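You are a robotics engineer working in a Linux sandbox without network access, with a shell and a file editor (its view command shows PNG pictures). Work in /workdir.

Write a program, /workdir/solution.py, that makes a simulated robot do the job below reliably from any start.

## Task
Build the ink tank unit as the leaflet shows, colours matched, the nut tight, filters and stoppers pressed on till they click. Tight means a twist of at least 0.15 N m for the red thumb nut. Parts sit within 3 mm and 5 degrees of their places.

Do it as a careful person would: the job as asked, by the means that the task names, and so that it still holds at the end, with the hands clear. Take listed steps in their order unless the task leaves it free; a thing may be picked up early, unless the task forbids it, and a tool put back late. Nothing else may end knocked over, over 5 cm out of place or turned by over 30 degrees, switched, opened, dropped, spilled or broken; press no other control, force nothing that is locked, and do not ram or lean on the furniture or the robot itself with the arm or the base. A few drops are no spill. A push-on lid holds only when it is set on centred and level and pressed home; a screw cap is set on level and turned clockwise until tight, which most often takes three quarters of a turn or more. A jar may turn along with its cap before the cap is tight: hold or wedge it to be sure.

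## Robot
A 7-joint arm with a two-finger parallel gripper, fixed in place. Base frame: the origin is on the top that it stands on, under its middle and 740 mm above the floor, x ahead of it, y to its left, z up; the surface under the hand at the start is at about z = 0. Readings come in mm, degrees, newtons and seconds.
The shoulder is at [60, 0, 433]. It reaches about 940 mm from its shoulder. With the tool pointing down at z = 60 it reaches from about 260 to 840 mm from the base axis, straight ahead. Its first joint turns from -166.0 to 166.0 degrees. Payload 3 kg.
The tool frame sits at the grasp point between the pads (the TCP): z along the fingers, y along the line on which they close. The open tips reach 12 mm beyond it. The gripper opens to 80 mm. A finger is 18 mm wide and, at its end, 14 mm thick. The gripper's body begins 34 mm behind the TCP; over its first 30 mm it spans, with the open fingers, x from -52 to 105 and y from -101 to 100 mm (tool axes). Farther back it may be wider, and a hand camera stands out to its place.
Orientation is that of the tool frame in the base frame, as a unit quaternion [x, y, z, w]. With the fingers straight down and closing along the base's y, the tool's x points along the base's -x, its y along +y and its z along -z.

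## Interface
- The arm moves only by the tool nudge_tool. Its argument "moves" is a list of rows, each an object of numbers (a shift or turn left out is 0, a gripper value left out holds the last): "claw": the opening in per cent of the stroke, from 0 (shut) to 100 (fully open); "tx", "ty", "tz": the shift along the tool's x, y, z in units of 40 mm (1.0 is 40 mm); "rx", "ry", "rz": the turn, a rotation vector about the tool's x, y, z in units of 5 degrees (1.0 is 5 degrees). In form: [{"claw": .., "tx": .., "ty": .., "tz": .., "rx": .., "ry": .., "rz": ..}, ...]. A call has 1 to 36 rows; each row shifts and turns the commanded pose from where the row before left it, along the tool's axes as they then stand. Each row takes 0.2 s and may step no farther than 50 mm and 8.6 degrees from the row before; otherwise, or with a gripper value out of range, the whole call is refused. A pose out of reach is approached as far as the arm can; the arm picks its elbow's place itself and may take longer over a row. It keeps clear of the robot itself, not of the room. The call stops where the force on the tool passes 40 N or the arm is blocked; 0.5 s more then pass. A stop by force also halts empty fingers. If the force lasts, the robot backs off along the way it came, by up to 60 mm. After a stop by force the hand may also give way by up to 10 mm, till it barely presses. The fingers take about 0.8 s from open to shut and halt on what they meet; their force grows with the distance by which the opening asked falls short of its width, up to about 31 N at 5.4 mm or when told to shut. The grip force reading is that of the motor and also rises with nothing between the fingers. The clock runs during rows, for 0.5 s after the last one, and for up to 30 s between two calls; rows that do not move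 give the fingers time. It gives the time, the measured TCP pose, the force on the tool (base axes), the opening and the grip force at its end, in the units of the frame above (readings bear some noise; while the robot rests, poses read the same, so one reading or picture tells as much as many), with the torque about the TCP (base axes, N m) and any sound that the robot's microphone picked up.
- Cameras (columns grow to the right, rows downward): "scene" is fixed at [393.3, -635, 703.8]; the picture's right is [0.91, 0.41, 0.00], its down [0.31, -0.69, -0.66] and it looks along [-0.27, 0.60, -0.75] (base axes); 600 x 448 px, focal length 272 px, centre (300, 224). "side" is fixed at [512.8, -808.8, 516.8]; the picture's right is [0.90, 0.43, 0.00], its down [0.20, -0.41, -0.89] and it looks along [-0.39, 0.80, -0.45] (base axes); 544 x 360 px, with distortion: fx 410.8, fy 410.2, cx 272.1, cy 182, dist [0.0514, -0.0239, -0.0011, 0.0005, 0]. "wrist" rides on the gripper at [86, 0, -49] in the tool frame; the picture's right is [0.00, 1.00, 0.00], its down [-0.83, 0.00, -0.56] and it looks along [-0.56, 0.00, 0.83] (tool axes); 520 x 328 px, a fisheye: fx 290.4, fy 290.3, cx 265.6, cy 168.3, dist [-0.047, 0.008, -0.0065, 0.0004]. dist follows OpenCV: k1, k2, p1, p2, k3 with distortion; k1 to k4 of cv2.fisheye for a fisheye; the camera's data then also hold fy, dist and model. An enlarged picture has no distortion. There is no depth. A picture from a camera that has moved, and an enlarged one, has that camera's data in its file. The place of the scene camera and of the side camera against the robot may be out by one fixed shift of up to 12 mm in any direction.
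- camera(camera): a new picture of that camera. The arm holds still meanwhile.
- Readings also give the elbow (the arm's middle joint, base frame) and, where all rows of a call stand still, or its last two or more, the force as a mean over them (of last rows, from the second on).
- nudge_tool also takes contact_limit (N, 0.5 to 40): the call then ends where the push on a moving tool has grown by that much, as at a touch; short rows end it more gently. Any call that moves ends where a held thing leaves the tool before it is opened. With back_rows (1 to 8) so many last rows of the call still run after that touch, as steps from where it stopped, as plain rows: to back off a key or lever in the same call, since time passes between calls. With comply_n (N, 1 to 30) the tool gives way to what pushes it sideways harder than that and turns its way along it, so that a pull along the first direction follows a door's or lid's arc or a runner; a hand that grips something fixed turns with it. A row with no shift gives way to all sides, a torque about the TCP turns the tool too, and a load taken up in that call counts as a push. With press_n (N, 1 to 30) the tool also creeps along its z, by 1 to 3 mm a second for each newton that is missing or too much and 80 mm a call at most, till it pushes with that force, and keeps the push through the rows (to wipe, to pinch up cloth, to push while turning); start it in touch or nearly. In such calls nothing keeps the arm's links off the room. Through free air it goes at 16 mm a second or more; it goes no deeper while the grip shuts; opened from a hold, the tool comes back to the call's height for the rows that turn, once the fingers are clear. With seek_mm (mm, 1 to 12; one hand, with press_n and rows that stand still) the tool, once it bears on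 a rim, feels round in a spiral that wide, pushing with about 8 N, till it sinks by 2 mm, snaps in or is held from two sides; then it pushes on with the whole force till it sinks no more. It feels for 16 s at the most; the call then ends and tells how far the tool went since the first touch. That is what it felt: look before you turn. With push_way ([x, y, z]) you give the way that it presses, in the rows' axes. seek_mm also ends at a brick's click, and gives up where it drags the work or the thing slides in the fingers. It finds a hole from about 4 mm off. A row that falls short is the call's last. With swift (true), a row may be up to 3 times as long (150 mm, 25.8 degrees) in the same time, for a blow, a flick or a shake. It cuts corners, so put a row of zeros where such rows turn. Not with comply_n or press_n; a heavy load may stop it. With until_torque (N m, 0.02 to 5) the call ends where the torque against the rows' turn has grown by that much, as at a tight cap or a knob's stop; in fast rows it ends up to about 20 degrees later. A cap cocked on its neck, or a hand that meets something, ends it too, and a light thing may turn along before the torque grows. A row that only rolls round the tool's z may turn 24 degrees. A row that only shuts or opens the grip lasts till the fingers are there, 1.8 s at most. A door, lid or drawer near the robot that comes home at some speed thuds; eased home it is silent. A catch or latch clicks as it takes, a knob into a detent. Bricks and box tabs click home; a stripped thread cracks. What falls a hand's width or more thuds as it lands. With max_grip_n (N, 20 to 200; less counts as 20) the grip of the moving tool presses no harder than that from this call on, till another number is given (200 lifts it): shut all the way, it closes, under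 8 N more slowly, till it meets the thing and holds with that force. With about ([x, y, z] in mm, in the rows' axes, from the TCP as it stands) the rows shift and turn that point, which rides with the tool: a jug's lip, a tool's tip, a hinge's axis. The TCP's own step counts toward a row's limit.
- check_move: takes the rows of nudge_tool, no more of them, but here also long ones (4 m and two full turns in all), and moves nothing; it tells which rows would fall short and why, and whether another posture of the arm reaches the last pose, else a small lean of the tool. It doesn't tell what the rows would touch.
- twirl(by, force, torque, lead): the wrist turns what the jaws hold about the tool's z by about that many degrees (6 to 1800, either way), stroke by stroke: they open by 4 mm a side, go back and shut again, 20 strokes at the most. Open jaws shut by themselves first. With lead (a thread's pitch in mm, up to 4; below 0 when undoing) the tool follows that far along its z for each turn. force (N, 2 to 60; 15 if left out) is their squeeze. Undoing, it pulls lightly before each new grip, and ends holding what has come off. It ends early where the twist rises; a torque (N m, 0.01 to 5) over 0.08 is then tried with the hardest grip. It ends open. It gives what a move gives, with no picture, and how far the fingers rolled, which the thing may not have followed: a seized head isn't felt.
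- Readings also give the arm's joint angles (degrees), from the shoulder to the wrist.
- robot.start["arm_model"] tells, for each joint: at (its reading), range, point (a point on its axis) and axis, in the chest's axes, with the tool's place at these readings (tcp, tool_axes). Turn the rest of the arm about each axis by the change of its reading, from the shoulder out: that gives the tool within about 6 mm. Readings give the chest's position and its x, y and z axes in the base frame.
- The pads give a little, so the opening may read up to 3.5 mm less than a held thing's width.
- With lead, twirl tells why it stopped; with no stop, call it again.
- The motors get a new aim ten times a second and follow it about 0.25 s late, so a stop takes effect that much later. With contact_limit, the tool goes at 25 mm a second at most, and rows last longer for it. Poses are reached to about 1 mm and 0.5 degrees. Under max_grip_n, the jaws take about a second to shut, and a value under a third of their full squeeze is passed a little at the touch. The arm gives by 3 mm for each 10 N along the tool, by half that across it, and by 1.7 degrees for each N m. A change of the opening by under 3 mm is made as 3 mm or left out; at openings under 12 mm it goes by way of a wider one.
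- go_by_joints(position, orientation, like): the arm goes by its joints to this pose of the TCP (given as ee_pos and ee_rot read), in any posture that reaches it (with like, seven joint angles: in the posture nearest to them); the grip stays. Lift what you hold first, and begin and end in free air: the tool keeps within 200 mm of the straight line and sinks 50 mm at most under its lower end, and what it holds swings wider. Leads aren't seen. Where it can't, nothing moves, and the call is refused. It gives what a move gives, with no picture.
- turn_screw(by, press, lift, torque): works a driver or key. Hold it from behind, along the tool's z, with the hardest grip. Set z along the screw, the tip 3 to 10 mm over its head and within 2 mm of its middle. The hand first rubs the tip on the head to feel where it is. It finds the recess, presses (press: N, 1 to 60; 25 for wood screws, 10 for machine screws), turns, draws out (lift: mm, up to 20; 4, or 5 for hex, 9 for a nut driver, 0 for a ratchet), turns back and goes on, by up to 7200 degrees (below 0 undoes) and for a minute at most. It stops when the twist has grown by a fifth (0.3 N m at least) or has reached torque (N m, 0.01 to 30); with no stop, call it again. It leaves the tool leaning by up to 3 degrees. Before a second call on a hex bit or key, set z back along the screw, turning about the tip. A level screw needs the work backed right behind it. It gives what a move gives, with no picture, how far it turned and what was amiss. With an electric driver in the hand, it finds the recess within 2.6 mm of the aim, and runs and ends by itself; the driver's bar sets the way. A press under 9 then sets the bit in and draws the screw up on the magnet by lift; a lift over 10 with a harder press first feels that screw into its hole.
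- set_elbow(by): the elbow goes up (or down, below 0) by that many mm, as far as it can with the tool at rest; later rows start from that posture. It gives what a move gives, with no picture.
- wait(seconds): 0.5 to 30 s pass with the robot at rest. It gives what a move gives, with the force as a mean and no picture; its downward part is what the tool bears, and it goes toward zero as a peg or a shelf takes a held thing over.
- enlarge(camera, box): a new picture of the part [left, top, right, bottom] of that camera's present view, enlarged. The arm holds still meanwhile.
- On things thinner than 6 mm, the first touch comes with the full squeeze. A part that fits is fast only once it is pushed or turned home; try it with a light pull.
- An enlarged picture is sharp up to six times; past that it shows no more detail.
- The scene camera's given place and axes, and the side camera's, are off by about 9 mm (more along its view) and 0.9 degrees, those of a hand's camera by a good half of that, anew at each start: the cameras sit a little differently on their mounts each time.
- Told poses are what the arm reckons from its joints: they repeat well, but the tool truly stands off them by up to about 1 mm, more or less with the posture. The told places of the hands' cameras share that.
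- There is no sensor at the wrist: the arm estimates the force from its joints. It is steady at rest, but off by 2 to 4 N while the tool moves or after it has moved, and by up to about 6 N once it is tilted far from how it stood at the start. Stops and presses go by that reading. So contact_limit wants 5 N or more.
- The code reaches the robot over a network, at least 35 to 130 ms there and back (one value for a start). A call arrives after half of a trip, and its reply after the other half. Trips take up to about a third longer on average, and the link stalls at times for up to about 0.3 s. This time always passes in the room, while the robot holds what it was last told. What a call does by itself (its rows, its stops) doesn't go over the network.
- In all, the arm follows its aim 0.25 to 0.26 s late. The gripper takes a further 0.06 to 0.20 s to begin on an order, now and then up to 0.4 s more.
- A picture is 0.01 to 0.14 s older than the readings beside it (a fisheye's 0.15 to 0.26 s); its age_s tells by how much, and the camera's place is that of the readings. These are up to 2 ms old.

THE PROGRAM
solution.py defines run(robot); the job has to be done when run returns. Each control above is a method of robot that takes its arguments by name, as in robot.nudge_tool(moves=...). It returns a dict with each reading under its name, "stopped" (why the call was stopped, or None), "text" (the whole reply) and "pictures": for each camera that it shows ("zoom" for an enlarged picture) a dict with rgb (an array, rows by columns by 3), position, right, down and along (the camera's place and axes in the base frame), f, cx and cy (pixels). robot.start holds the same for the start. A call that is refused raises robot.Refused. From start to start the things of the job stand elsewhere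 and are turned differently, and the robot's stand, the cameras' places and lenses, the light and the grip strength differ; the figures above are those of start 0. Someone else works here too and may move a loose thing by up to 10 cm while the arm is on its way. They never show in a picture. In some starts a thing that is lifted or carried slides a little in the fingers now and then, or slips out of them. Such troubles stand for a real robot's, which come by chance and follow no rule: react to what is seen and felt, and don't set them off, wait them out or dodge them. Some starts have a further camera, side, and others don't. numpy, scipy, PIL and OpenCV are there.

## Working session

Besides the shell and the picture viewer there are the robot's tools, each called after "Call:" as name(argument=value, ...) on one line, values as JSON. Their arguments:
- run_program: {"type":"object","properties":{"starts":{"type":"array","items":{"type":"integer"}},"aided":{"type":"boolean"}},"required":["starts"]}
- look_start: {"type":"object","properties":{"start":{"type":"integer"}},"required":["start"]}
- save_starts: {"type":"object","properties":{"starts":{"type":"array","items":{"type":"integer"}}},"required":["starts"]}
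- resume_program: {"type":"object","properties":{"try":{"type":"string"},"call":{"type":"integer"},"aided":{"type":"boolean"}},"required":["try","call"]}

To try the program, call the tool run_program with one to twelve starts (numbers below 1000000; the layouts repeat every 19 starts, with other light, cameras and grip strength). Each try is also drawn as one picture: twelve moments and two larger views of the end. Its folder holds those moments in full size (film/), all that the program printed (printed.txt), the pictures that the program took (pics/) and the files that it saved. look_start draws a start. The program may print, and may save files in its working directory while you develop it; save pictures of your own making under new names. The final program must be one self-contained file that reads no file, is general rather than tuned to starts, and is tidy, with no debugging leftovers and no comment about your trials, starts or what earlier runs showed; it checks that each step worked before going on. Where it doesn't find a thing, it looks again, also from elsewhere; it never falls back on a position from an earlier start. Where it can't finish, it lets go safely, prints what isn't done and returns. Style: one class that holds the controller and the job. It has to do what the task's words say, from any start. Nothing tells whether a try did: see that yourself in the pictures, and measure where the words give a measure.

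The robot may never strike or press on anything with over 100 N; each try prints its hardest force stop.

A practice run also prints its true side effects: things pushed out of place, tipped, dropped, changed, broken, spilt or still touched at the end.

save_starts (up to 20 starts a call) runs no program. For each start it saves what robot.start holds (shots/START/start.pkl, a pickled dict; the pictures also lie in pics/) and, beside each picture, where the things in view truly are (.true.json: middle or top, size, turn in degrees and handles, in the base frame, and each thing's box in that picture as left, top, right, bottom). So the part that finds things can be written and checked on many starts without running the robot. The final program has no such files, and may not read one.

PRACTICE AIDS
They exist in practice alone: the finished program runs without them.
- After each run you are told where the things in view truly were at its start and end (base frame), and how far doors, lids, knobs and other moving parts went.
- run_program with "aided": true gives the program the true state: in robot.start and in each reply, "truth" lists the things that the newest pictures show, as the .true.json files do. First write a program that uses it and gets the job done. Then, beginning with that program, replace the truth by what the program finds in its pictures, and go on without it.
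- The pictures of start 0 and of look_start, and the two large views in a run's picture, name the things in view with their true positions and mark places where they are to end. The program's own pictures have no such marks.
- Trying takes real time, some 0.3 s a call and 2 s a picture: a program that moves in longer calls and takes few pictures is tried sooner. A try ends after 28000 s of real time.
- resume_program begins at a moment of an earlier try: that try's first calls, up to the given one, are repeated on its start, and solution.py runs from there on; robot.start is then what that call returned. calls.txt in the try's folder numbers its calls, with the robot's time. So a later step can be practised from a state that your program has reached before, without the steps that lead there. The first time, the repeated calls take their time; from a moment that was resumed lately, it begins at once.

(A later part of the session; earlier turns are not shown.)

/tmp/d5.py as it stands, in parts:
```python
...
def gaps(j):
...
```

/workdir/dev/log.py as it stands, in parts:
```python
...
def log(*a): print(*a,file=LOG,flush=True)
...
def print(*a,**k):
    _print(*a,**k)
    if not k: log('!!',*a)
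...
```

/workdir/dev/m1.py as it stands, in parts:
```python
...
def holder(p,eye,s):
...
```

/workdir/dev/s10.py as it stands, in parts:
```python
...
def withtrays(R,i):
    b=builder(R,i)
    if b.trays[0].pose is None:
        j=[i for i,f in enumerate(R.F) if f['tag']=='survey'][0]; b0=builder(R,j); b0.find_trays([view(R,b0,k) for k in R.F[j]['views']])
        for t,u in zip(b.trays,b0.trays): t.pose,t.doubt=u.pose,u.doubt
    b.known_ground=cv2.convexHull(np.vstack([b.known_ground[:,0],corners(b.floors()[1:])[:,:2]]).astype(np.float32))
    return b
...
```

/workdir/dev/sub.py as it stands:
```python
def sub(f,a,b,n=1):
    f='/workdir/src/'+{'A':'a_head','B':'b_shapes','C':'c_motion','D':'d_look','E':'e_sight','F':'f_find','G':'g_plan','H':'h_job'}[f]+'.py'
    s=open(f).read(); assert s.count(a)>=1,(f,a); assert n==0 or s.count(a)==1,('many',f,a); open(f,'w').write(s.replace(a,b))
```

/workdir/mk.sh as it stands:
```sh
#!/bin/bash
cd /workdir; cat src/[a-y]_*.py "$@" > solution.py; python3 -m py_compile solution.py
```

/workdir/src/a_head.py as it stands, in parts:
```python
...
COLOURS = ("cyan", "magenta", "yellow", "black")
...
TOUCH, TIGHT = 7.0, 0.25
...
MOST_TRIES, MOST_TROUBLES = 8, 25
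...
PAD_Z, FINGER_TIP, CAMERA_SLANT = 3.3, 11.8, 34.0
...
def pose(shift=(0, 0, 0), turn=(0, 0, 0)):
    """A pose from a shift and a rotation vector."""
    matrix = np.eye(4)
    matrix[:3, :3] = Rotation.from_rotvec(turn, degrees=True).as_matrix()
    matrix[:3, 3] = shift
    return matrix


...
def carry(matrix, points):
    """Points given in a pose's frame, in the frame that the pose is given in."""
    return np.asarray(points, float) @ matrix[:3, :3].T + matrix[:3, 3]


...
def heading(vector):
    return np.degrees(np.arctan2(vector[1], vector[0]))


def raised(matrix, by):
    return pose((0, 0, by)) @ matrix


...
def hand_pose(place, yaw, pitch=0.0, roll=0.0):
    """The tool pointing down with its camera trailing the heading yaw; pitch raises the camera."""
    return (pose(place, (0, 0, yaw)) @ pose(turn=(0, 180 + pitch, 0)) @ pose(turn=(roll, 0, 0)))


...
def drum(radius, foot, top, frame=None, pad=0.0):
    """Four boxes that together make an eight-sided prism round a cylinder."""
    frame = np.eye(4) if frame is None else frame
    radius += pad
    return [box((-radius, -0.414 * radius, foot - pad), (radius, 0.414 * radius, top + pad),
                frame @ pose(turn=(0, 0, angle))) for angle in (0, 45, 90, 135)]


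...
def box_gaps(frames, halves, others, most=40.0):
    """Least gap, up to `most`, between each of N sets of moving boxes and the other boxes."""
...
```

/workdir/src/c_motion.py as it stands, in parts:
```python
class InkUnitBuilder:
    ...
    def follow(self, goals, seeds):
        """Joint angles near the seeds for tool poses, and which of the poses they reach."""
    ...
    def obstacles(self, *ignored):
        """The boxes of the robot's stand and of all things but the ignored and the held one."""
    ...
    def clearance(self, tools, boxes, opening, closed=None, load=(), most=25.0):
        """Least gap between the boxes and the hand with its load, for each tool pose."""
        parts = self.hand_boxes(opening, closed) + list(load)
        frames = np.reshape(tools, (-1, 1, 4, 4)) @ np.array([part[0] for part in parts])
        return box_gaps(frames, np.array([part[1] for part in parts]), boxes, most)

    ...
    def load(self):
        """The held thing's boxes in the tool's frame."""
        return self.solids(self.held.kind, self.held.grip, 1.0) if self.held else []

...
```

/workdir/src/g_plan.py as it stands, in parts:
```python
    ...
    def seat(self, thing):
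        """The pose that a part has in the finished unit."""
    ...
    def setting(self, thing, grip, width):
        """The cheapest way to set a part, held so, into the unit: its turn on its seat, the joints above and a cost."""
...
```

```bash
cd /workdir; cat > /tmp/d6.py <<'E'
import sys,time; sys.path.insert(0,'/workdir/dev')
exec(open('/workdir/dev/s10.py').read().split('def plan')[0])
R=load('028_start6')
idx=[i for i,f in enumerate(R.F) if f['fn']=='take']
print([(i,R.F[i]['name']) for i in idx])
b=withtrays(R,idx[0]); print(b.holder.pose)
stand=b.obstacles(*b.things.values())
groups={'plat':stand[0:1],'foot':stand[1:2],'col':stand[7:11],'sh':stand[11:15]}
H0=b.holder.pose.copy()
for dx in (0,-10,-20,-30):
    b.holder.pose=pose((dx,0,0))@H0
    for name in ('yellow tank','black tank'):
        t=b.things[name]
        for side in (90,-90):
          for pitch in (-14,0,14,28,38):
            S=b.seat(t); tool=hand_pose((0,0,0),heading(S[:3,1])+side,pitch); tool[:3,3]=carry(S,(0,0,68))-PAD_Z*tool[:3,2]
            grip=np.linalg.inv(tool)@S
            c=b.setting(t,grip,50.).cost
            g={k:[round(b.clearance(raised(tool,h),bx,54,most=60.)[0]) for h in (0,70,100)] for k,bx in groups.items()}
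            print(dx,name,side,pitch,'%.1f'%c,g)
E
python3 /tmp/d6.py; python3 /tmp/d5.py
```

```text
[(34, 'cyan tank'), (55, 'magenta tank'), (84, 'yellow tank'), (103, 'black tank'), (131, 'clamp bar'), (150, 'thumb nut'), (169, 'cyan filter'), (185, 'cyan filter'), (195, 'magenta filter'), (205, 'yellow filter'), (206, 'yellow filter'), (212, 'yellow filter'), (222, 'black filter'), (232, 'cyan stopper'), (242, 'magenta stopper'), (243, 'magenta stopper'), (249, 'magenta stopper'), (250, 'magenta stopper'), (256, 'yellow stopper'), (257, 'yellow stopper'), (263, 'yellow stopper'), (264, 'yellow stopper'), (270, 'black stopper'), (271, 'black stopper'), (277, 'black stopper'), (287, 'magenta stopper'), (297, 'yellow stopper')]
[[  0.    1.    0.  266.5]
 [ -1.    0.   -0.   50.3]
 [ -0.   -0.    1.   -0.4]
 [  0.    0.    0.    1. ]]
0 yellow tank 90 -14 7.4 {'plat': [17, 60, 60], 'foot': [60, 60, 60], 'col': [14, 14, 14], 'sh': [58, 5, 5]}
0 yellow tank 90 0 12.3 {'plat': [17, 60, 60], 'foot': [60, 60, 60], 'col': [14, 14, 14], 'sh': [58, 6, 5]}
0 yellow tank 90 14 13.7 {'plat': [17, 60, 60], 'foot': [60, 60, 60], 'col': [14, 14, 14], 'sh': [58, 5, 5]}
0 yellow tank 90 28 inf {'plat': [17, 60, 60], 'foot': [60, 60, 60], 'col': [14, 14, 14], 'sh': [58, 17, 5]}
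0 yellow tank 90 38 inf {'plat': [13, 60, 60], 'foot': [60, 60, 60], 'col': [14, 14, 14], 'sh': [60, 36, 22]}
0 yellow tank -90 -14 13.6 {'plat': [17, 60, 60], 'foot': [60, 60, 60], 'col': [14, 14, 14], 'sh': [58, 5, 5]}
0 yellow tank -90 0 12.2 {'plat': [17, 60, 60], 'foot': [60, 60, 60], 'col': [14, 14, 14], 'sh': [58, 6, 5]}
0 yellow tank -90 14 7.5 {'plat': [17, 60, 60], 'foot': [60, 60, 60], 'col': [14, 14, 14], 'sh': [58, 5, 5]}
0 yellow tank -90 28 7.9 {'plat': [17, 60, 60], 'foot': [60, 60, 60], 'col': [14, 14, 14], 'sh': [58, 7, 5]}
0 yellow tank -90 38 9.5 {'plat': [13, 60, 60], 'foot': [60, 60, 60], 'col': [14, 14, 14], 'sh': [58, 16, 5]}
0 black tank 90 -14 7.4 {'plat': [17, 60, 60], 'foot': [60, 60, 60], 'col': [14, 14, 14], 'sh': [58, 5, 5]}
0 black tank 90 0 12.1 {'plat': [17, 60, 60], 'foot': [60, 60, 60], 'col': [14, 14, 14], 'sh': [58, 6, 5]}
0 black tank 90 14 13.3 {'plat': [17, 60, 60], 'foot': [60, 60, 60], 'col': [14, 14, 14], 'sh': [58, 5, 5]}
0 black tank 90 28 inf {'plat': [17, 60, 60], 'foot': [60, 60, 60], 'col': [14, 14, 14], 'sh': [58, 7, 5]}
0 black tank 90 38 inf {'plat': [13, 60, 60], 'foot': [60, 60, 60], 'col': [14, 14, 14], 'sh': [58, 16, 5]}
0 black tank -90 -14 12.7 {'plat': [17, 60, 60], 'foot': [60, 60, 60], 'col': [14, 14, 14], 'sh': [58, 5, 5]}
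0 black tank -90 0 12.0 {'plat': [17, 60, 60], 'foot': [60, 60, 60], 'col': [14, 14, 14], 'sh': [58, 6, 5]}
0 black tank -90 14 7.6 {'plat': [17, 60, 60], 'foot': [60, 60, 60], 'col': [14, 14, 14], 'sh': [58, 5, 5]}
0 black tank -90 28 8.9 {'plat': [17, 60, 60], 'foot': [60, 60, 60], 'col': [14, 14, 14], 'sh': [58, 23, 12]}
0 black tank -90 38 inf {'plat': [13, 60, 60], 'foot': [60, 60, 60], 'col': [14, 14, 14], 'sh': [60, 42, 27]}
-10 yellow tank 90 -14 inf {'plat': [7, 60, 60], 'foot': [50, 54, 60], 'col': [4, 4, 4], 'sh': [48, 2, -5]}
-10 yellow tank 90 0 inf {'plat': [11, 60, 60], 'foot': [50, 58, 60], 'col': [4, 4, 4], 'sh': [48, 6, -5]}
-10 yellow tank 90 14 inf {'plat': [7, 60, 60], 'foot': [50, 54, 60], 'col': [4, 4, 4], 'sh': [48, 2, -5]}
-10 yellow tank 90 28 inf {'plat': [7, 57, 60], 'foot': [50, 54, 60], 'col': [4, 4, 4], 'sh': [48, 10, -1]}
-10 yellow tank 90 38 inf {'plat': [6, 57, 60], 'foot': [50, 53, 60], 'col': [4, 4, 4], 'sh': [60, 30, 15]}
-10 yellow tank -90 -14 inf {'plat': [7, 60, 60], 'foot': [50, 54, 60], 'col': [4, 4, 4], 'sh': [48, 2, -5]}
-10 yellow tank -90 0 inf {'plat': [11, 60, 60], 'foot': [50, 58, 60], 'col': [4, 4, 4], 'sh': [48, 6, -5]}
-10 yellow tank -90 14 inf {'plat': [7, 60, 60], 'foot': [50, 54, 60], 'col': [4, 4, 4], 'sh': [48, 2, -5]}
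-10 yellow tank -90 28 inf {'plat': [7, 57, 60], 'foot': [50, 54, 60], 'col': [4, 4, 4], 'sh': [48, 7, -5]}
-10 yellow tank -90 38 inf {'plat': [6, 57, 60], 'foot': [50, 53, 60], 'col': [4, 4, 4], 'sh': [48, 16, -5]}
-10 black tank 90 -14 inf {'plat': [7, 60, 60], 'foot': [50, 54, 60], 'col': [4, 4, 4], 'sh': [48, 2, -5]}
-10 black tank 90 0 inf {'plat': [11, 60, 60], 'foot': [50, 58, 60], 'col': [4, 4, 4], 'sh': [48, 6, -5]}
-10 black tank 90 14 inf {'plat': [7, 60, 60], 'foot': [50, 54, 60], 'col': [4, 4, 4], 'sh': [48, 2, -5]}
-10 black tank 90 28 inf {'plat': [7, 57, 60], 'foot': [50, 54, 60], 'col': [4, 4, 4], 'sh': [48, 7, -5]}
-10 black tank 90 38 inf {'plat': [6, 57, 60], 'foot': [50, 53, 60], 'col': [4, 4, 4], 'sh': [48, 16, -5]}
-10 black tank -90 -14 inf {'plat': [7, 60, 60], 'foot': [50, 54, 60], 'col': [4, 4, 4], 'sh': [48, 2, -5]}
-10 black tank -90 0 inf {'plat': [11, 60, 60], 'foot': [50, 58, 60], 'col': [4, 4, 4], 'sh': [48, 6, -5]}
-10 black tank -90 14 inf {'plat': [7, 60, 60], 'foot': [50, 54, 60], 'col': [4, 4, 4], 'sh': [48, 2, -5]}
-10 black tank -90 28 9.3 {'plat': [7, 57, 60], 'foot': [50, 54, 60], 'col': [4, 4, 4], 'sh': [48, 16, 6]}
-10 black tank -90 38 inf {'plat': [6, 57, 60], 'foot': [50, 53, 60], 'col': [5, 5, 5], 'sh': [60, 36, 21]}
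-20 yellow tank 90 -14 inf {'plat': [5, 54, 60], 'foot': [40, 52, 60], 'col': [-6, -6, -6], 'sh': [38, 2, -15]}
-20 yellow tank 90 0 inf {'plat': [11, 55, 60], 'foot': [40, 58, 60], 'col': [-6, -6, -6], 'sh': [38, 6, -15]}
-20 yellow tank 90 14 inf {'plat': [5, 54, 60], 'foot': [40, 52, 60], 'col': [-6, -6, -6], 'sh': [38, 2, -15]}
-20 yellow tank 90 28 inf {'plat': [-3, 54, 60], 'foot': [40, 44, 60], 'col': [-6, -6, -6], 'sh': [38, 7, -7]}
-20 yellow tank 90 38 inf {'plat': [-3, 53, 60], 'foot': [40, 44, 60], 'col': [-6, -6, -6], 'sh': [60, 24, 9]}
-20 yellow tank -90 -14 inf {'plat': [5, 54, 60], 'foot': [40, 52, 60], 'col': [-6, -6, -6], 'sh': [38, 2, -15]}
-20 yellow tank -90 0 inf {'plat': [11, 55, 60], 'foot': [40, 58, 60], 'col': [-6, -6, -6], 'sh': [38, 6, -15]}
-20 yellow tank -90 14 inf {'plat': [5, 54, 60], 'foot': [40, 52, 60], 'col': [-6, -6, -6], 'sh': [38, 2, -15]}
-20 yellow tank -90 28 inf {'plat': [-3, 54, 60], 'foot': [40, 44, 60], 'col': [-6, -6, -6], 'sh': [38, 7, -15]}
-20 yellow tank -90 38 inf {'plat': [-3, 53, 60], 'foot': [40, 44, 60], 'col': [-6, -6, -6], 'sh': [38, 16, -13]}
-20 black tank 90 -14 inf {'plat': [5, 54, 60], 'foot': [40, 52, 60], 'col': [-6, -6, -6], 'sh': [38, 2, -15]}
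-20 black tank 90 0 inf {'plat': [11, 55, 60], 'foot': [40, 58, 60], 'col': [-6, -6, -6], 'sh': [38, 6, -15]}
-20 black tank 90 14 inf {'plat': [5, 54, 60], 'foot': [40, 52, 60], 'col': [-6, -6, -6], 'sh': [38, 2, -15]}
-20 black tank 90 28 inf {'plat': [-3, 54, 60], 'foot': [40, 44, 60], 'col': [-6, -6, -6], 'sh': [38, 7, -15]}
-20 black tank 90 38 inf {'plat': [-3, 53, 60], 'foot': [40, 44, 60], 'col': [-6, -6, -6], 'sh': [38, 16, -14]}
-20 black tank -90 -14 inf {'plat': [5, 54, 60], 'foot': [40, 52, 60], 'col': [-6, -6, -6], 'sh': [38, 2, -15]}
-20 black tank -90 0 inf {'plat': [11, 55, 60], 'foot': [40, 58, 60], 'col': [-6, -6, -6], 'sh': [38, 6, -15]}
-20 black tank -90 14 inf {'plat': [5, 54, 60], 'foot': [40, 52, 60], 'col': [-6, -6, -6], 'sh': [38, 2, -15]}
-20 black tank -90 28 inf {'plat': [-3, 54, 60], 'foot': [40, 44, 60], 'col': [-6, -6, -6], 'sh': [40, 10, -1]}
-20 black tank -90 38 inf {'plat': [-3, 53, 60], 'foot': [40, 44, 60], 'col': [-2, -2, -2], 'sh': [60, 30, 15]}
-30 yellow tank 90 -14 inf {'plat': [5, 49, 60], 'foot': [30, 52, 60], 'col': [-16, -16, -16], 'sh': [28, 2, -25]}
-30 yellow tank 90 0 inf {'plat': [11, 48, 60], 'foot': [30, 58, 60], 'col': [-16, -16, -16], 'sh': [28, 6, -24]}
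-30 yellow tank 90 14 inf {'plat': [5, 48, 60], 'foot': [30, 52, 60], 'col': [-16, -16, -16], 'sh': [28, 2, -25]}
-30 yellow tank 90 28 inf {'plat': [-3, 48, 60], 'foot': [30, 44, 60], 'col': [-16, -16, -16], 'sh': [32, 7, -14]}
-30 yellow tank 90 38 inf {'plat': [-10, 47, 60], 'foot': [30, 37, 60], 'col': [-14, -14, -14], 'sh': [60, 18, 3]}
-30 yellow tank -90 -14 inf {'plat': [5, 48, 60], 'foot': [30, 52, 60], 'col': [-16, -16, -16], 'sh': [28, 2, -25]}
-30 yellow tank -90 0 inf {'plat': [11, 48, 60], 'foot': [30, 58, 60], 'col': [-16, -16, -16], 'sh': [28, 6, -24]}
-30 yellow tank -90 14 inf {'plat': [5, 49, 60], 'foot': [30, 52, 60], 'col': [-16, -16, -16], 'sh': [28, 2, -25]}
-30 yellow tank -90 28 inf {'plat': [-3, 49, 60], 'foot': [30, 44, 60], 'col': [-16, -16, -16], 'sh': [28, 7, -23]}
-30 yellow tank -90 38 inf {'plat': [-10, 47, 60], 'foot': [30, 37, 60], 'col': [-16, -16, -16], 'sh': [38, 16, -14]}
-30 black tank 90 -14 inf {'plat': [5, 49, 60], 'foot': [30, 52, 60], 'col': [-16, -16, -16], 'sh': [28, 2, -25]}
-30 black tank 90 0 inf {'plat': [11, 49, 60], 'foot': [30, 58, 60], 'col': [-16, -16, -16], 'sh': [28, 6, -24]}
-30 black tank 90 14 inf {'plat': [5, 49, 60], 'foot': [30, 52, 60], 'col': [-16, -16, -16], 'sh': [28, 2, -25]}
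-30 black tank 90 28 inf {'plat': [-3, 49, 60], 'foot': [30, 44, 60], 'col': [-16, -16, -16], 'sh': [28, 7, -23]}
-30 black tank 90 38 inf {'plat': [-10, 47, 60], 'foot': [30, 37, 60], 'col': [-16, -16, -16], 'sh': [30, 16, -14]}
-30 black tank -90 -14 inf {'plat': [5, 49, 60], 'foot': [30, 52, 60], 'col': [-16, -16, -16], 'sh': [28, 2, -25]}
-30 black tank -90 0 inf {'plat': [11, 49, 60], 'foot': [30, 58, 60], 'col': [-16, -16, -16], 'sh': [28, 6, -24]}
-30 black tank -90 14 inf {'plat': [5, 49, 60], 'foot': [30, 52, 60], 'col': [-16, -16, -16], 'sh': [28, 2, -25]}
-30 black tank -90 28 inf {'plat': [-3, 49, 60], 'foot': [30, 44, 60], 'col': [-16, -16, -16], 'sh': [40, 7, -8]}
-30 black tank -90 38 inf {'plat': [-10, 47, 60], 'foot': [30, 37, 60], 'col': [-11, -11, -11], 'sh': [60, 23, 9]}
597
body-plat [ 3.  5.  9. 12. 22. 25. 29. 30.]
nose-plat [21. 32. 51. 55. 56. 58. 59. 60.]
cam-plat [22. 30. 31. 36. 38. 41. 44. 46.]
fing-plat [ 8. 14. 14. 15. 15. 17. 17. 17.]
body-foot [27. 30. 33. 33. 35. 36. 36. 37.]
fing-foot [10. 32. 41. 47. 47. 49. 52. 52.]
body-under [29. 52. 55. 58. 60. 60. 60. 60.]
fing-under [21. 35. 51. 60. 60. 60. 60. 60.]
body-col [-6. -4. -3. -1.  1.  3.  4.  5.]
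nose-col [-2.  4. 10. 13. 13. 14. 19. 27.]
cam-col [-7. -7. -6. -5. -3. -2.  4.  5.]
flange-col [13. 16. 20. 20. 20. 21. 22. 23.]
fing-col [ 8. 13. 14. 15. 15. 25. 28. 29.]
arm-col [ 6. 12. 14. 14. 22. 24. 29. 31.]
body-sh [3. 3. 3. 3. 3. 3. 4. 4.]
nose-sh [19. 21. 26. 27. 35. 36. 36. 38.]
cam-sh [ 9.  9.  9. 12. 14. 17. 17. 18.]
flange-sh [ 6.  6. 13. 13. 14. 15. 16. 17.]
fing-sh [20. 34. 36. 41. 51. 53. 53. 53.]
arm-sh [ 2.  5.  7.  8. 10. 11. 11. 12.]
[ -59.   58.   71.  164.  -72.   73. -135.] {'arm-sh': 5}
[ -57.   55.   69.  163.  -69.   73. -135.] {'arm-sh': 7}
[ -56.   53.   68.  163.  -68.   73. -135.] {'arm-sh': 9}
[-99.  39.  63. 167. -44.  62.  39.] {'cam-col': -6, 'fing-col': 18, 'cam-sh': 26, 'arm-sh': 13}
[  50.   15.  -27.  163. -151.   -2. -135.] {'body-col': -10, 'body-sh': 23}
[  49.   14.  -26.  162. -149.   -1. -135.] {'body-col': -2, 'body-sh': 27}
[  36.   32.  -45.  162. -132.  -29.  -51.] {'body-col': 14, 'nose-col': -7, 'flange-col': 10, 'fing-col': 12, 'flange-sh': 20, 'arm-sh': 28}
[  35.   31.  -44.  162. -129.  -27.  -51.] {'body-col': 22, 'nose-col': 3, 'flange-col': 16, 'fing-col': 25, 'flange-sh': 25, 'arm-sh': 26}
[-119.   46.   77.  167.  -43.   62. -129.] {'arm-sh': 9}
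[-117.   44.   76.  167.  -42.   62. -129.] {'arm-sh': 12}
[ -94.   19.   22.  164. -138.   -5. -159.] {'body-col': -1, 'body-sh': 15}
[  72.   45.  -68.  158. -136.  -28.  -99.] {'body-col': -4, 'body-sh': 5}
[ -42.   24.   31.  161. -153.   -6. -141.] {'body-col': -8, 'body-sh': 17}
[ -41.   23.   31.  161. -150.   -4. -141.] {'body-col': 0, 'body-sh': 20}
[ 109.   30.  -44.  155. -155.  -12.  -87.] {'cam-plat': 26, 'fing-plat': 15, 'body-col': 3, 'body-sh': 27}
[-110.   35.   68.  163.  -65.   62. -159.] {'arm-sh': 13}
[-108.   34.   67.  163.  -64.   62. -159.] {'arm-sh': 15}
nudge [ 11.  24.  -0. 165.  16.  44.  -3.] {'fing-plat': 8, 'cam-col': -12, 'fing-col': 9}
nudge [ 11.  24.  -0. 165.  16.  43.  -3.] {'fing-plat': 8, 'cam-col': -12, 'fing-col': 9}
```

```bash
cd /workdir; cat > /tmp/p.py <<'E'
import sys; sys.path.insert(0,'/workdir/dev')
from sub import sub
sub('C','''*drum(86, 100, 300, pose(self.pivots[0] * (1, 1, 0))),
                 *drum(95, 300, 490,''','''*drum(86, 100, 335, pose(self.pivots[0] * (1, 1, 0))),
                 *drum(95, 335, 490,''')
sub('H','''    def slide_back(self):
        """Slides the unit back to its place after someone has moved it, as the hand needs the room round it."""
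        holder, change = self.holder, self.home @ np.linalg.inv(self.holder.pose)
''','''    def cramped(self):
        """Whether the unit has been moved so near the robot's stand or the leaflet that the hand lacks room round it."""
        boxes = self.obstacles(*(thing for thing in self.things.values() if thing is not self.leaflet))
        here, there = box_gaps(raised(np.array([[self.holder.pose], [self.home]]), 195), np.array([(125.0, 125.0, 135.0)]), boxes)
        return here < min(there - 6, 10)

    def slide_back(self):
        """Slides the unit back to its place; with the nut on, without a turn that could loosen it."""
        holder, change = self.holder, self.home @ np.linalg.inv(self.holder.pose)
        if self.things["thumb nut"].begun:
            change = pose(self.home[:3, 3] - holder.pose[:3, 3])
''')
sub('H','contact_limit=2 * TOUCH)','contact_limit=DRAG)')
sub('A','''TOUCH, TIGHT = 7.0, 0.25''','''TOUCH, DRAG, TIGHT = 7.0, 25.0, 0.25''')
sub('H','''while np.linalg.norm(self.holder.pose[:2, 3] - self.home[:2, 3]) > 20 and self.holder.tries < MOST_TRIES / 2:''','''while self.cramped() and self.holder.tries < MOST_TRIES:''')
E
python3 /tmp/p.py; ./mk.sh dev/log.py; cat > /tmp/d7.py <<'E'
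import sys,time; sys.path.insert(0,'/workdir/dev')
exec(open('/workdir/dev/s10.py').read().split('def plan')[0])
for run in ('028_start6','024_start3','024_start5'):
    R=load(run)
    idx=[i for i,f in enumerate(R.F) if f['fn']=='take']
    b=withtrays(R,idx[0]); H0=b.holder.pose.copy(); b.home=H0
    print(run,H0[:3,3],'leaflet',carry(np.linalg.inv(H0),b.leaflet.pose[:3,3]))
    for dy in (100,70,40,20,0,-8,-14,-20,-40,-70,-100):
        row=[]
        for dx in (-100,-50,0,50,100):
            b.holder.pose=H0@pose((dx,dy,0)); ok=''
            for c in COLOURS:
                t=b.things[c+' tank']; n=0
                for side in (90,-90):
                  for pitch in (-14,0,14,28):
                    S=b.seat(t); tool=hand_pose((0,0,0),heading(S[:3,1])+side,pitch); tool[:3,3]=carry(S,(0,0,68))-PAD_Z*tool[:3,2]
                    n+=b.setting(t,np.linalg.inv(tool)@S,50.).cost<np.inf
                ok+=str(n)
            row.append(('C' if b.cramped() else '.')+ok)
        print(dy,row)
E
python3 /tmp/d7.py
```

```text
028_start6 [266.5  50.3  -0.4] leaflet [ 16.  220.8  -1.2]
100 ['.7700', '.0007', '.0777', '.0777', '.7777']
70 ['.7700', '.6007', '.0777', '.4777', '.7777']
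40 ['.7707', '.7077', '.0777', '.7777', '.7775']
20 ['.7677', '.7777', '.7777', '.7776', '.7767']
0 ['.6677', '.7777', '.7677', '.6776', '.7767']
-8 ['C0677', 'C7777', 'C7677', 'C6776', 'C7767']
-14 ['C0664', 'C7720', 'C7400', 'C4004', 'C0046']
-20 ['C0562', 'C6620', 'C6400', 'C4004', 'C0046']
-40 ['C0440', 'C4500', 'C3200', 'C0000', 'C0024']
-70 ['C0000', 'C0000', 'C0000', 'C0000', 'C0000']
-100 ['C0000', 'C0000', 'C0000', 'C0000', 'C0000']
024_start3 [265.8 150.   -0.5] leaflet [  0.2 225.2  -0.9]
100 ['.0777', '.6777', '.6707', '.7007', '.0077']
70 ['.0777', '.7777', '.7727', '.7777', '.7477']
40 ['.6777', '.7777', '.7777', '.7777', '.7777']
20 ['.7677', '.7777', '.7777', '.7777', '.7777']
0 ['.6677', '.7777', '.7777', '.7777', '.7677']
-8 ['C0677', 'C7777', 'C7777', 'C7777', 'C7677']
-14 ['C0677', 'C7776', 'C7764', 'C7720', 'C7400']
-20 ['C0664', 'C7746', 'C7662', 'C6620', 'C6400']
-40 ['C0764', 'C6664', 'C5440', 'C4400', 'C4200']
-70 ['C0600', 'C6400', 'C4000', 'C0000', 'C0000']
-100 ['C0500', 'C5300', 'C0000', 'C0000', 'C0000']
024_start5 [506.4 201.   -0.4] leaflet [  0.7 222.1  -0.5]
100 ['.0707', '.7707', '.7077', '.0577', '.7777']
70 ['.7777', '.7707', '.7677', '.0777', '.7777']
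40 ['.7777', '.7777', '.7777', '.7777', '.7777']
20 ['.7777', '.7777', '.7777', '.7777', '.7777']
0 ['.7777', '.7777', '.7777', '.7777', '.7777']
-8 ['.7777', '.7777', '.7777', '.7777', '.7777']
-14 ['.7777', '.7777', '.7777', '.7777', '.7777']
-20 ['.7777', '.7777', '.7777', '.7777', '.7777']
-40 ['.6677', '.6777', '.7777', '.7777', '.7777']
-70 ['.6677', '.6777', '.7777', '.7777', '.7777']
-100 ['.7777', '.7777', '.7777', '.7777', '.7777']
```

```bash
cd /workdir; python3 dev/mkx.py 028_start2 62; tail -5 solution.py | cut -c1-200; ls runs | tail -12
```

```text
def run(robot):
    b=resumed(robot)
    try: experiment(b)
    finally: pickle.dump((VIEWS,FITS,b.robot.start),open('fits.pkl','wb'))
def experiment(b): b.build()
024_start3
024_start5
025_start2
026_start2
027_start2
028_start0
028_start2
028_start5
028_start6
029_start2
030_start2
031_start2
```

Call:
resume_program(try="028_start2", call=124, aided=true)

```text
start 2: the program crashed; ended at 811 s after 494 calls; force stops 0; side effects: none; picture: runs/032_start2/film.png
truly, at the start (base frame, mm): ink tank holder middle [266.0, 50.0, 53.0], turned -90.0 degrees; cyan ink tank middle [269.0, 240.0, 48.0], turned -90.0 degrees; magenta ink tank middle [405.0, 140.0, 42.0], turned 98.0 degrees; yellow ink tank middle [195.0, 240.0, 48.0], turned -90.0 degrees; black ink tank middle [416.0, 239.0, 48.0], turned -43.0 degrees; clamp bar middle [286.0, 360.0, 19.0], turned 0.0 degrees; cyan stopper middle [214.0, -397.0, 8.0], turned -165.0 degrees; cyan air filter middle [364.0, -244.0, 15.0], turned -136.0 degrees; magenta stopper middle [21.0, -161.0, 8.0], turned 16.0 degrees; magenta air filter middle [285.0, -231.0, 15.0], turned 62.0 degrees; yellow stopper middle [229.0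, -326.0, 14.0], turned -11.0 degrees; yellow air filter middle [361.0, 17.0, 9.0], turned 10.0 degrees; black stopper middle [174.0, -173.0, 14.0], turned -16.0 degrees; black air filter middle [419.0, -232.0, 15.0], turned 64.0 degrees; red thumb nut middle [363.0, -299.0, 14.0], turned 19.0 degrees; ink fittings tray middle [303.0, -235.0, 8.0], turned -89.0 degrees
truly, at the end (base frame, mm): ink tank holder middle [169.0, 42.0, 53.0], turned -93.0 degrees; cyan ink tank middle [300.0, 277.0, 48.0], turned -100.0 degrees; magenta ink tank middle [411.0, 110.0, 42.0], turned -60.0 degrees; yellow ink tank middle [359.0, -168.0, 48.0], turned 160.0 degrees; black ink tank middle [416.0, 239.0, 48.0], turned -43.0 degrees; clamp bar middle [286.0, 360.0, 19.0], turned 0.0 degrees; cyan stopper middle [214.0, -397.0, 8.0], turned -165.0 degrees; cyan air filter middle [363.0, -243.0, 14.0], turned 134.0 degrees; magenta stopper middle [21.0, -161.0, 8.0], turned 16.0 degrees; magenta air filter middle [284.0, -231.0, 14.0], turned 152.0 degrees; yellow stopper middle [230.0, -325.0, 14.0], turned 68.0 degrees; yellow air filter middle [361.0, 17.0, 9.0], turned 10.0 degrees; black stopper middle [174.0, -172.0, 14.0], turned 61.0 degrees; black air filter middle [418.0, -231.0, 14.0], turned 154.0 degrees; red thumb nut middle [363.0, -299.0, 14.0], turned 19.0 degrees; ink unit leaflet middle [586.0, 50.0, 133.0], turned -90.0 degrees
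Trouble with the cyan tank: the fingers didn't get a good hold of the holder.
Trouble with the magenta tank: the fingers didn't get a good hold of the holder.
Trouble with the magenta tank: the fingers didn't get a good hold of the holder.
Trouble with the yellow tank: the fingers didn't get a good hold of the holder.
Trouble with the yellow tank: the fingers didn't get a good hold of the holder.
Trouble with the black tank: the fingers didn't get a good hold of the holder.
Trouble with the black tank: the fingers didn't get a good hold of the holder.
Trouble with the cyan tank: the fingers didn't get a good hold of the holder.
Traceback (most recent call last):
  File "solution.py", line 1769, in run
    try: experiment(b)
         ~~~~~~~~~~^^^
  File "solution.py", line 1771, in experiment
    def experiment(b): b.build()
                       ~~~~~~~^^
  File "solution.py", line 1665, in build
    self.work_on(thing)
    ~~~~~~~~~~~~^^^^^^^
  File "solution.py", line 1707, in g
    try: r=f(self,*a,**k)
           ~^^^^^^^^^^^^^
  File "solution.py", line 1607, in work_on
    self.pick(thing, take or self.roundabout_take(thing))
                             ~~~~~~~~~~~~~~~~~~~~^^^^^^^
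  File "solution.py", line 1707, in g
    try: r=f(self,*a,**k)
           ~^^^^^^^^^^^^^
  File "solution.py", line 1325, in roundabout_take
    for goals, costs in self.resting_poses(thing):
                        ~~~~~~~~~~~~~~~~~~^^^^^^^
  File "solution.py", line 1289, in resting_poses
    grasps = [grasp for grasp in self.grasps(thing.kind, goals[0]) if self.fit_grip(thing.kind, grasp.grip)]
                                                         ~~~~~^^^
IndexError: index 0 is out of bounds for axis 0 with size 0
```

```bash
cd /workdir; head -60 runs/032_start2/log.txt | cut -c1-220; grep -n "claw\|nudge_tool {} " runs/031_start2/log.txt | head -5
```

```text
== cyan tank call 1 t 214 cpu 0
   #4 go_by_joints REFUSED it found no way there; nothing moved
  sight0 examine holder ['0.16/-7.0', '0.14/-7.8', '0.12/-8.3'] [224.8  92.2  14.9] axis [-0.  0.  1.] err [55.8 50.2 -0.6] 3.2s
  sight1 search holder ['0.79/7.9', '0.55/2.6', '0.37/-0.6'] [166.5  41.8  15.2] axis [-0.  0.  1.] err [-2.5 -0.2 -0.3] 4.5s
  NO ROUTE [ 12.1 -34.4  -2.9 162.4   3.2  80.5   8.8] [ -42.4  -14.5   66.8  166.1 -145.   -23.6  -69. ]
   #27 go_by_joints REFUSED it found no way there; nothing moved
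   #27 go_by_joints REFUSED it found no way there; nothing moved
   #28 go_by_joints REFUSED it found no way there; nothing moved
   #29 go_by_joints REFUSED it found no way there; nothing moved
  sight2 examine holder ['0.75/10.5', '0.40/0.1', '0.35/-1.6'] [168.   42.1  15.1] axis [-0. -0.  1.] err [-1.1  0.1 -0.4] 3.0s
  fit3 examine holder share 0.74 ev 10.2 moved [-0.2 -0.1 -0. ] [ 0. -0. -0.] err [-1.2  0.  -0.2]
  fit4 examine fittings tray share 0.34 ev -0.7 moved [ 1.2  3.2 -0. ] [-0.  -0.  -0.3] 
  fit5 examine tank tray share 0.49 ev 0.7 moved [ 0.8  0.6 -0. ] [ 0.  -0.   0.1] 
   #36 nudge_tool {'contact_limit': 7.0} [299.8 278.   79.8] F [ 3.6 -1.4 -0.2] gap 50.0  stopped in row 16: the force on the tool changed by as much as was asked 
  lower left 3.2
  laid
  SLIDE
  fit6 close_on holder share 0.79 ev 5.2 moved [ 0.2 -0.4 -0. ] [-0.   0.   0.1] err [-1.  -0.3 -0.2]
   #45 nudge_tool {'contact_limit': 7.0} [179.9  95.7  69.2] F [0.1 1.2 1.6] gap 11.5  out of reach, approached as far as the arm can: row 3 (row 3: the arm would meet the robot's body; short by 4.0 mm and 0.0 degrees) 
  lower left 0.0
   #46 nudge_tool {} [179.8  95.8  69.2] F [ 0.3 -0.3  1.6] gap 0.0   
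!! Trouble with the cyan tank: the fingers didn't get a good hold of the holder.
  RECOVER
== magenta tank call 51 t 295 cpu 13
   #56 go_by_joints REFUSED it found no way there; nothing moved
   #57 go_by_joints REFUSED it found no way there; nothing moved
   #58 go_by_joints REFUSED it found no way there; nothing moved
   #59 go_by_joints REFUSED it found no way there; nothing moved
   #62 go_by_joints REFUSED it found no way there; nothing moved
   #63 go_by_joints REFUSED it found no way there; nothing moved
   #64 go_by_joints REFUSED it found no way there; nothing moved
   #65 go_by_joints REFUSED it found no way there; nothing moved
   #68 go_by_joints REFUSED it found no way there; nothing moved
   #68 go_by_joints REFUSED it found no way there; nothing moved
   #69 go_by_joints REFUSED it found no way there; nothing moved
   #70 go_by_joints REFUSED it found no way there; nothing moved
  sight7 examine holder ['0.72/9.9', '0.40/-0.1', '0.33/-2.1'] [167.9  41.9  15.2] axis [-0. -0.  1.] err [-1.2 -0.1 -0.3] 3.0s
  fit8 examine holder share 0.71 ev 9.6 moved [-0.2 -0.  -0. ] [ 0. -0.  0.] err [-1.2 -0.1 -0.2]
  fit9 examine fittings tray share 0.53 ev 1.8 moved [ 1.2  3.  -0. ] [-0.  -0.  -0.1] 
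  fit10 examine tank tray share 0.52 ev 0.9 moved [-0.2 -0.2 -0. ] [ 0.  -0.   0.1] 
  SLIDE
  fit11 close_on holder share 0.80 ev 5.2 moved [ 0.1 -0.2 -0. ] [-0.  0. -0.] err [-1.1 -0.4 -0.2]
   #82 nudge_tool {'contact_limit': 7.0} [180.6  96.4  64.9] F [-1.3  1.5  0.3] gap 12.1  out of reach, approached as far as the arm can: row 4 (row 4: the arm would meet the robot's body; short by 4.0 mm and 0.0 degrees
  lower left 0.0
   #83 nudge_tool {} [180.6  96.4  64.9] F [-1.4  1.5  0.3] gap 0.0   
!! Trouble with the magenta tank: the fingers didn't get a good hold of the holder.
  RECOVER
== magenta tank call 88 t 345 cpu 18
   #93 go_by_joints REFUSED it found no way there; nothing moved
   #94 go_by_joints REFUSED it found no way there; nothing moved
   #95 go_by_joints REFUSED it found no way there; nothing moved
   #96 go_by_joints REFUSED it found no way there; nothing moved
   #99 go_by_joints REFUSED it found no way there; nothing moved
   #100 go_by_joints REFUSED it found no way there; nothing moved
   #101 go_by_joints REFUSED it found no way there; nothing moved
   #102 go_by_joints REFUSED it found no way there; nothing moved
   #105 go_by_joints REFUSED it found no way there; nothing moved
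   #105 go_by_joints REFUSED it found no way there; nothing moved
   #106 go_by_joints REFUSED it found no way there; nothing moved
   #107 go_by_joints REFUSED it found no way there; nothing moved
21:   #46 nudge_tool {} [181.2  95.5  37.7] F [-0.6  1.3  1.4] gap 4.7   
43:   #86 nudge_tool {} [183.9  95.6  37.8] F [-0.2 -1.8  1.2] gap 4.7   
60:   #123 nudge_tool {} [300.9 278.1  74.9] F [ 3.  -0.7 -1.7] gap 50.0   
100:   #152 nudge_tool {} [404.  140.4  69.7] F [ 1.3  1.5 -1.6] gap 49.3   
131:   #187 nudge_tool {} [195.1 238.7  74.9] F [ 0.8 -0.4 -2.6] gap 50.0   
```

```bash
cd /workdir; cat > /tmp/d8.py <<'E'
import sys,time; sys.path.insert(0,'/workdir/dev')
exec(open('/tmp/d5.py').read().split('acc=')[0])
for run,zs in (('032_start2',None),('031_start2',None)):
    try: Q=load(run)
    except Exception as e: print(e); continue
    L=[l for l in open('/workdir/runs/%s/log.txt'%run)]
    for i,f in enumerate(Q.F):
        if f.get('tag')=='close_on' and f['name']=='holder':
            k=[n for n,l in enumerate(L) if l.startswith('  fit%d '%i)][0]
            ln=L[k+1]; pos=np.array(ln.split('[')[1].split(']')[0].split(),float)
            s=f['state']; T=s['tool'].copy(); T[:3,3]=pos; j=b.follow([T],s['joints'])[0][0]
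            print(run,i,pos,'z axis',T[:3,2].round(2),'x axis',T[:3,0].round(2),j.round(),{k:round(v) for k,v in gaps(j).items() if v<30},'body' in ln)
E
python3 /tmp/d8.py
```

```text
032_start2 6 [179.9  95.7  69.2] z axis [-0.5  0.  -0.9] x axis [-0.9  0.1  0.5] [ 29.  26.  10. 169.  63.  16. -23.] {'body-plat': 24, 'fing-plat': 18, 'cam-foot': 21, 'body-col': 25, 'cam-col': 0, 'flange-col': 27, 'arm-col': 30} True
032_start2 11 [180.6  96.4  64.9] z axis [-0.5  0.  -0.9] x axis [-0.9  0.1  0.5] [ 30.  27.   9. 168.  65.  16. -25.] {'body-plat': 25, 'fing-plat': 19, 'cam-foot': 17, 'body-col': 26, 'cam-col': 1, 'flange-col': 28} True
032_start2 16 [180.8  95.9  66.3] z axis [-0.5  0.  -0.9] x axis [-0.9  0.1  0.5] [ 30.  27.   9. 168.  65.  16. -25.] {'body-plat': 25, 'fing-plat': 19, 'cam-foot': 18, 'body-col': 26, 'cam-col': 1, 'flange-col': 28} True
032_start2 21 [180.6  95.8  74.5] z axis [-0.5  0.  -0.9] x axis [-0.9  0.1  0.5] [ 31.  24.   8. 169.  62.  17. -22.] {'body-plat': 25, 'fing-plat': 19, 'cam-foot': 26, 'body-col': 26, 'cam-col': 1, 'flange-col': 28, 'arm-col': 29} True
032_start2 26 [179.9  95.7  67.6] z axis [-0.5  0.  -0.9] x axis [-0.9  0.1  0.5] [ 30.  27.   9. 168.  65.  16. -25.] {'body-plat': 24, 'fing-plat': 18, 'cam-foot': 19, 'body-col': 25, 'cam-col': 0, 'flange-col': 27} True
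032_start2 31 [179.9  95.7  76.2] z axis [-0.5  0.  -0.9] x axis [-0.9  0.1  0.5] [ 31.  24.   8. 170.  63.  17. -22.] {'body-plat': 24, 'fing-plat': 18, 'cam-foot': 28, 'body-col': 25, 'cam-col': 0, 'flange-col': 27, 'fing-col': 29, 'arm-col': 28} True
032_start2 36 [180.7  96.5  67.3] z axis [-0.5  0.  -0.9] x axis [-0.9  0.1  0.5] [ 30.  27.   9. 168.  65.  16. -24.] {'body-plat': 25, 'fing-plat': 19, 'cam-foot': 19, 'body-col': 26, 'cam-col': 1, 'flange-col': 28} True
032_start2 41 [179.8  95.8  73.6] z axis [-0.5  0.  -0.9] x axis [-0.9  0.1  0.5] [ 31.  25.   8. 169.  64.  17. -23.] {'body-plat': 24, 'fing-plat': 18, 'cam-foot': 25, 'body-col': 25, 'cam-col': 0, 'flange-col': 27, 'arm-col': 29} True
031_start2 6 [181.1  95.2  37.7] z axis [-0.5  0.  -0.9] x axis [-0.9  0.   0.5] [ 24.  36.  14. 163.  70.  10. -32.] {'body-plat': 25, 'cam-plat': 12, 'fing-plat': 30, 'cam-foot': 5, 'body-col': 28, 'cam-col': 0, 'flange-col': 28} False
031_start2 11 [183.9  96.1  37.7] z axis [-0.5  0.  -0.9] x axis [-0.9  0.1  0.5] [ 26.  35.  12. 163.  69.  11. -31.] {'body-plat': 28, 'cam-plat': 12, 'cam-foot': 8, 'body-col': 30, 'cam-col': 3} False
```

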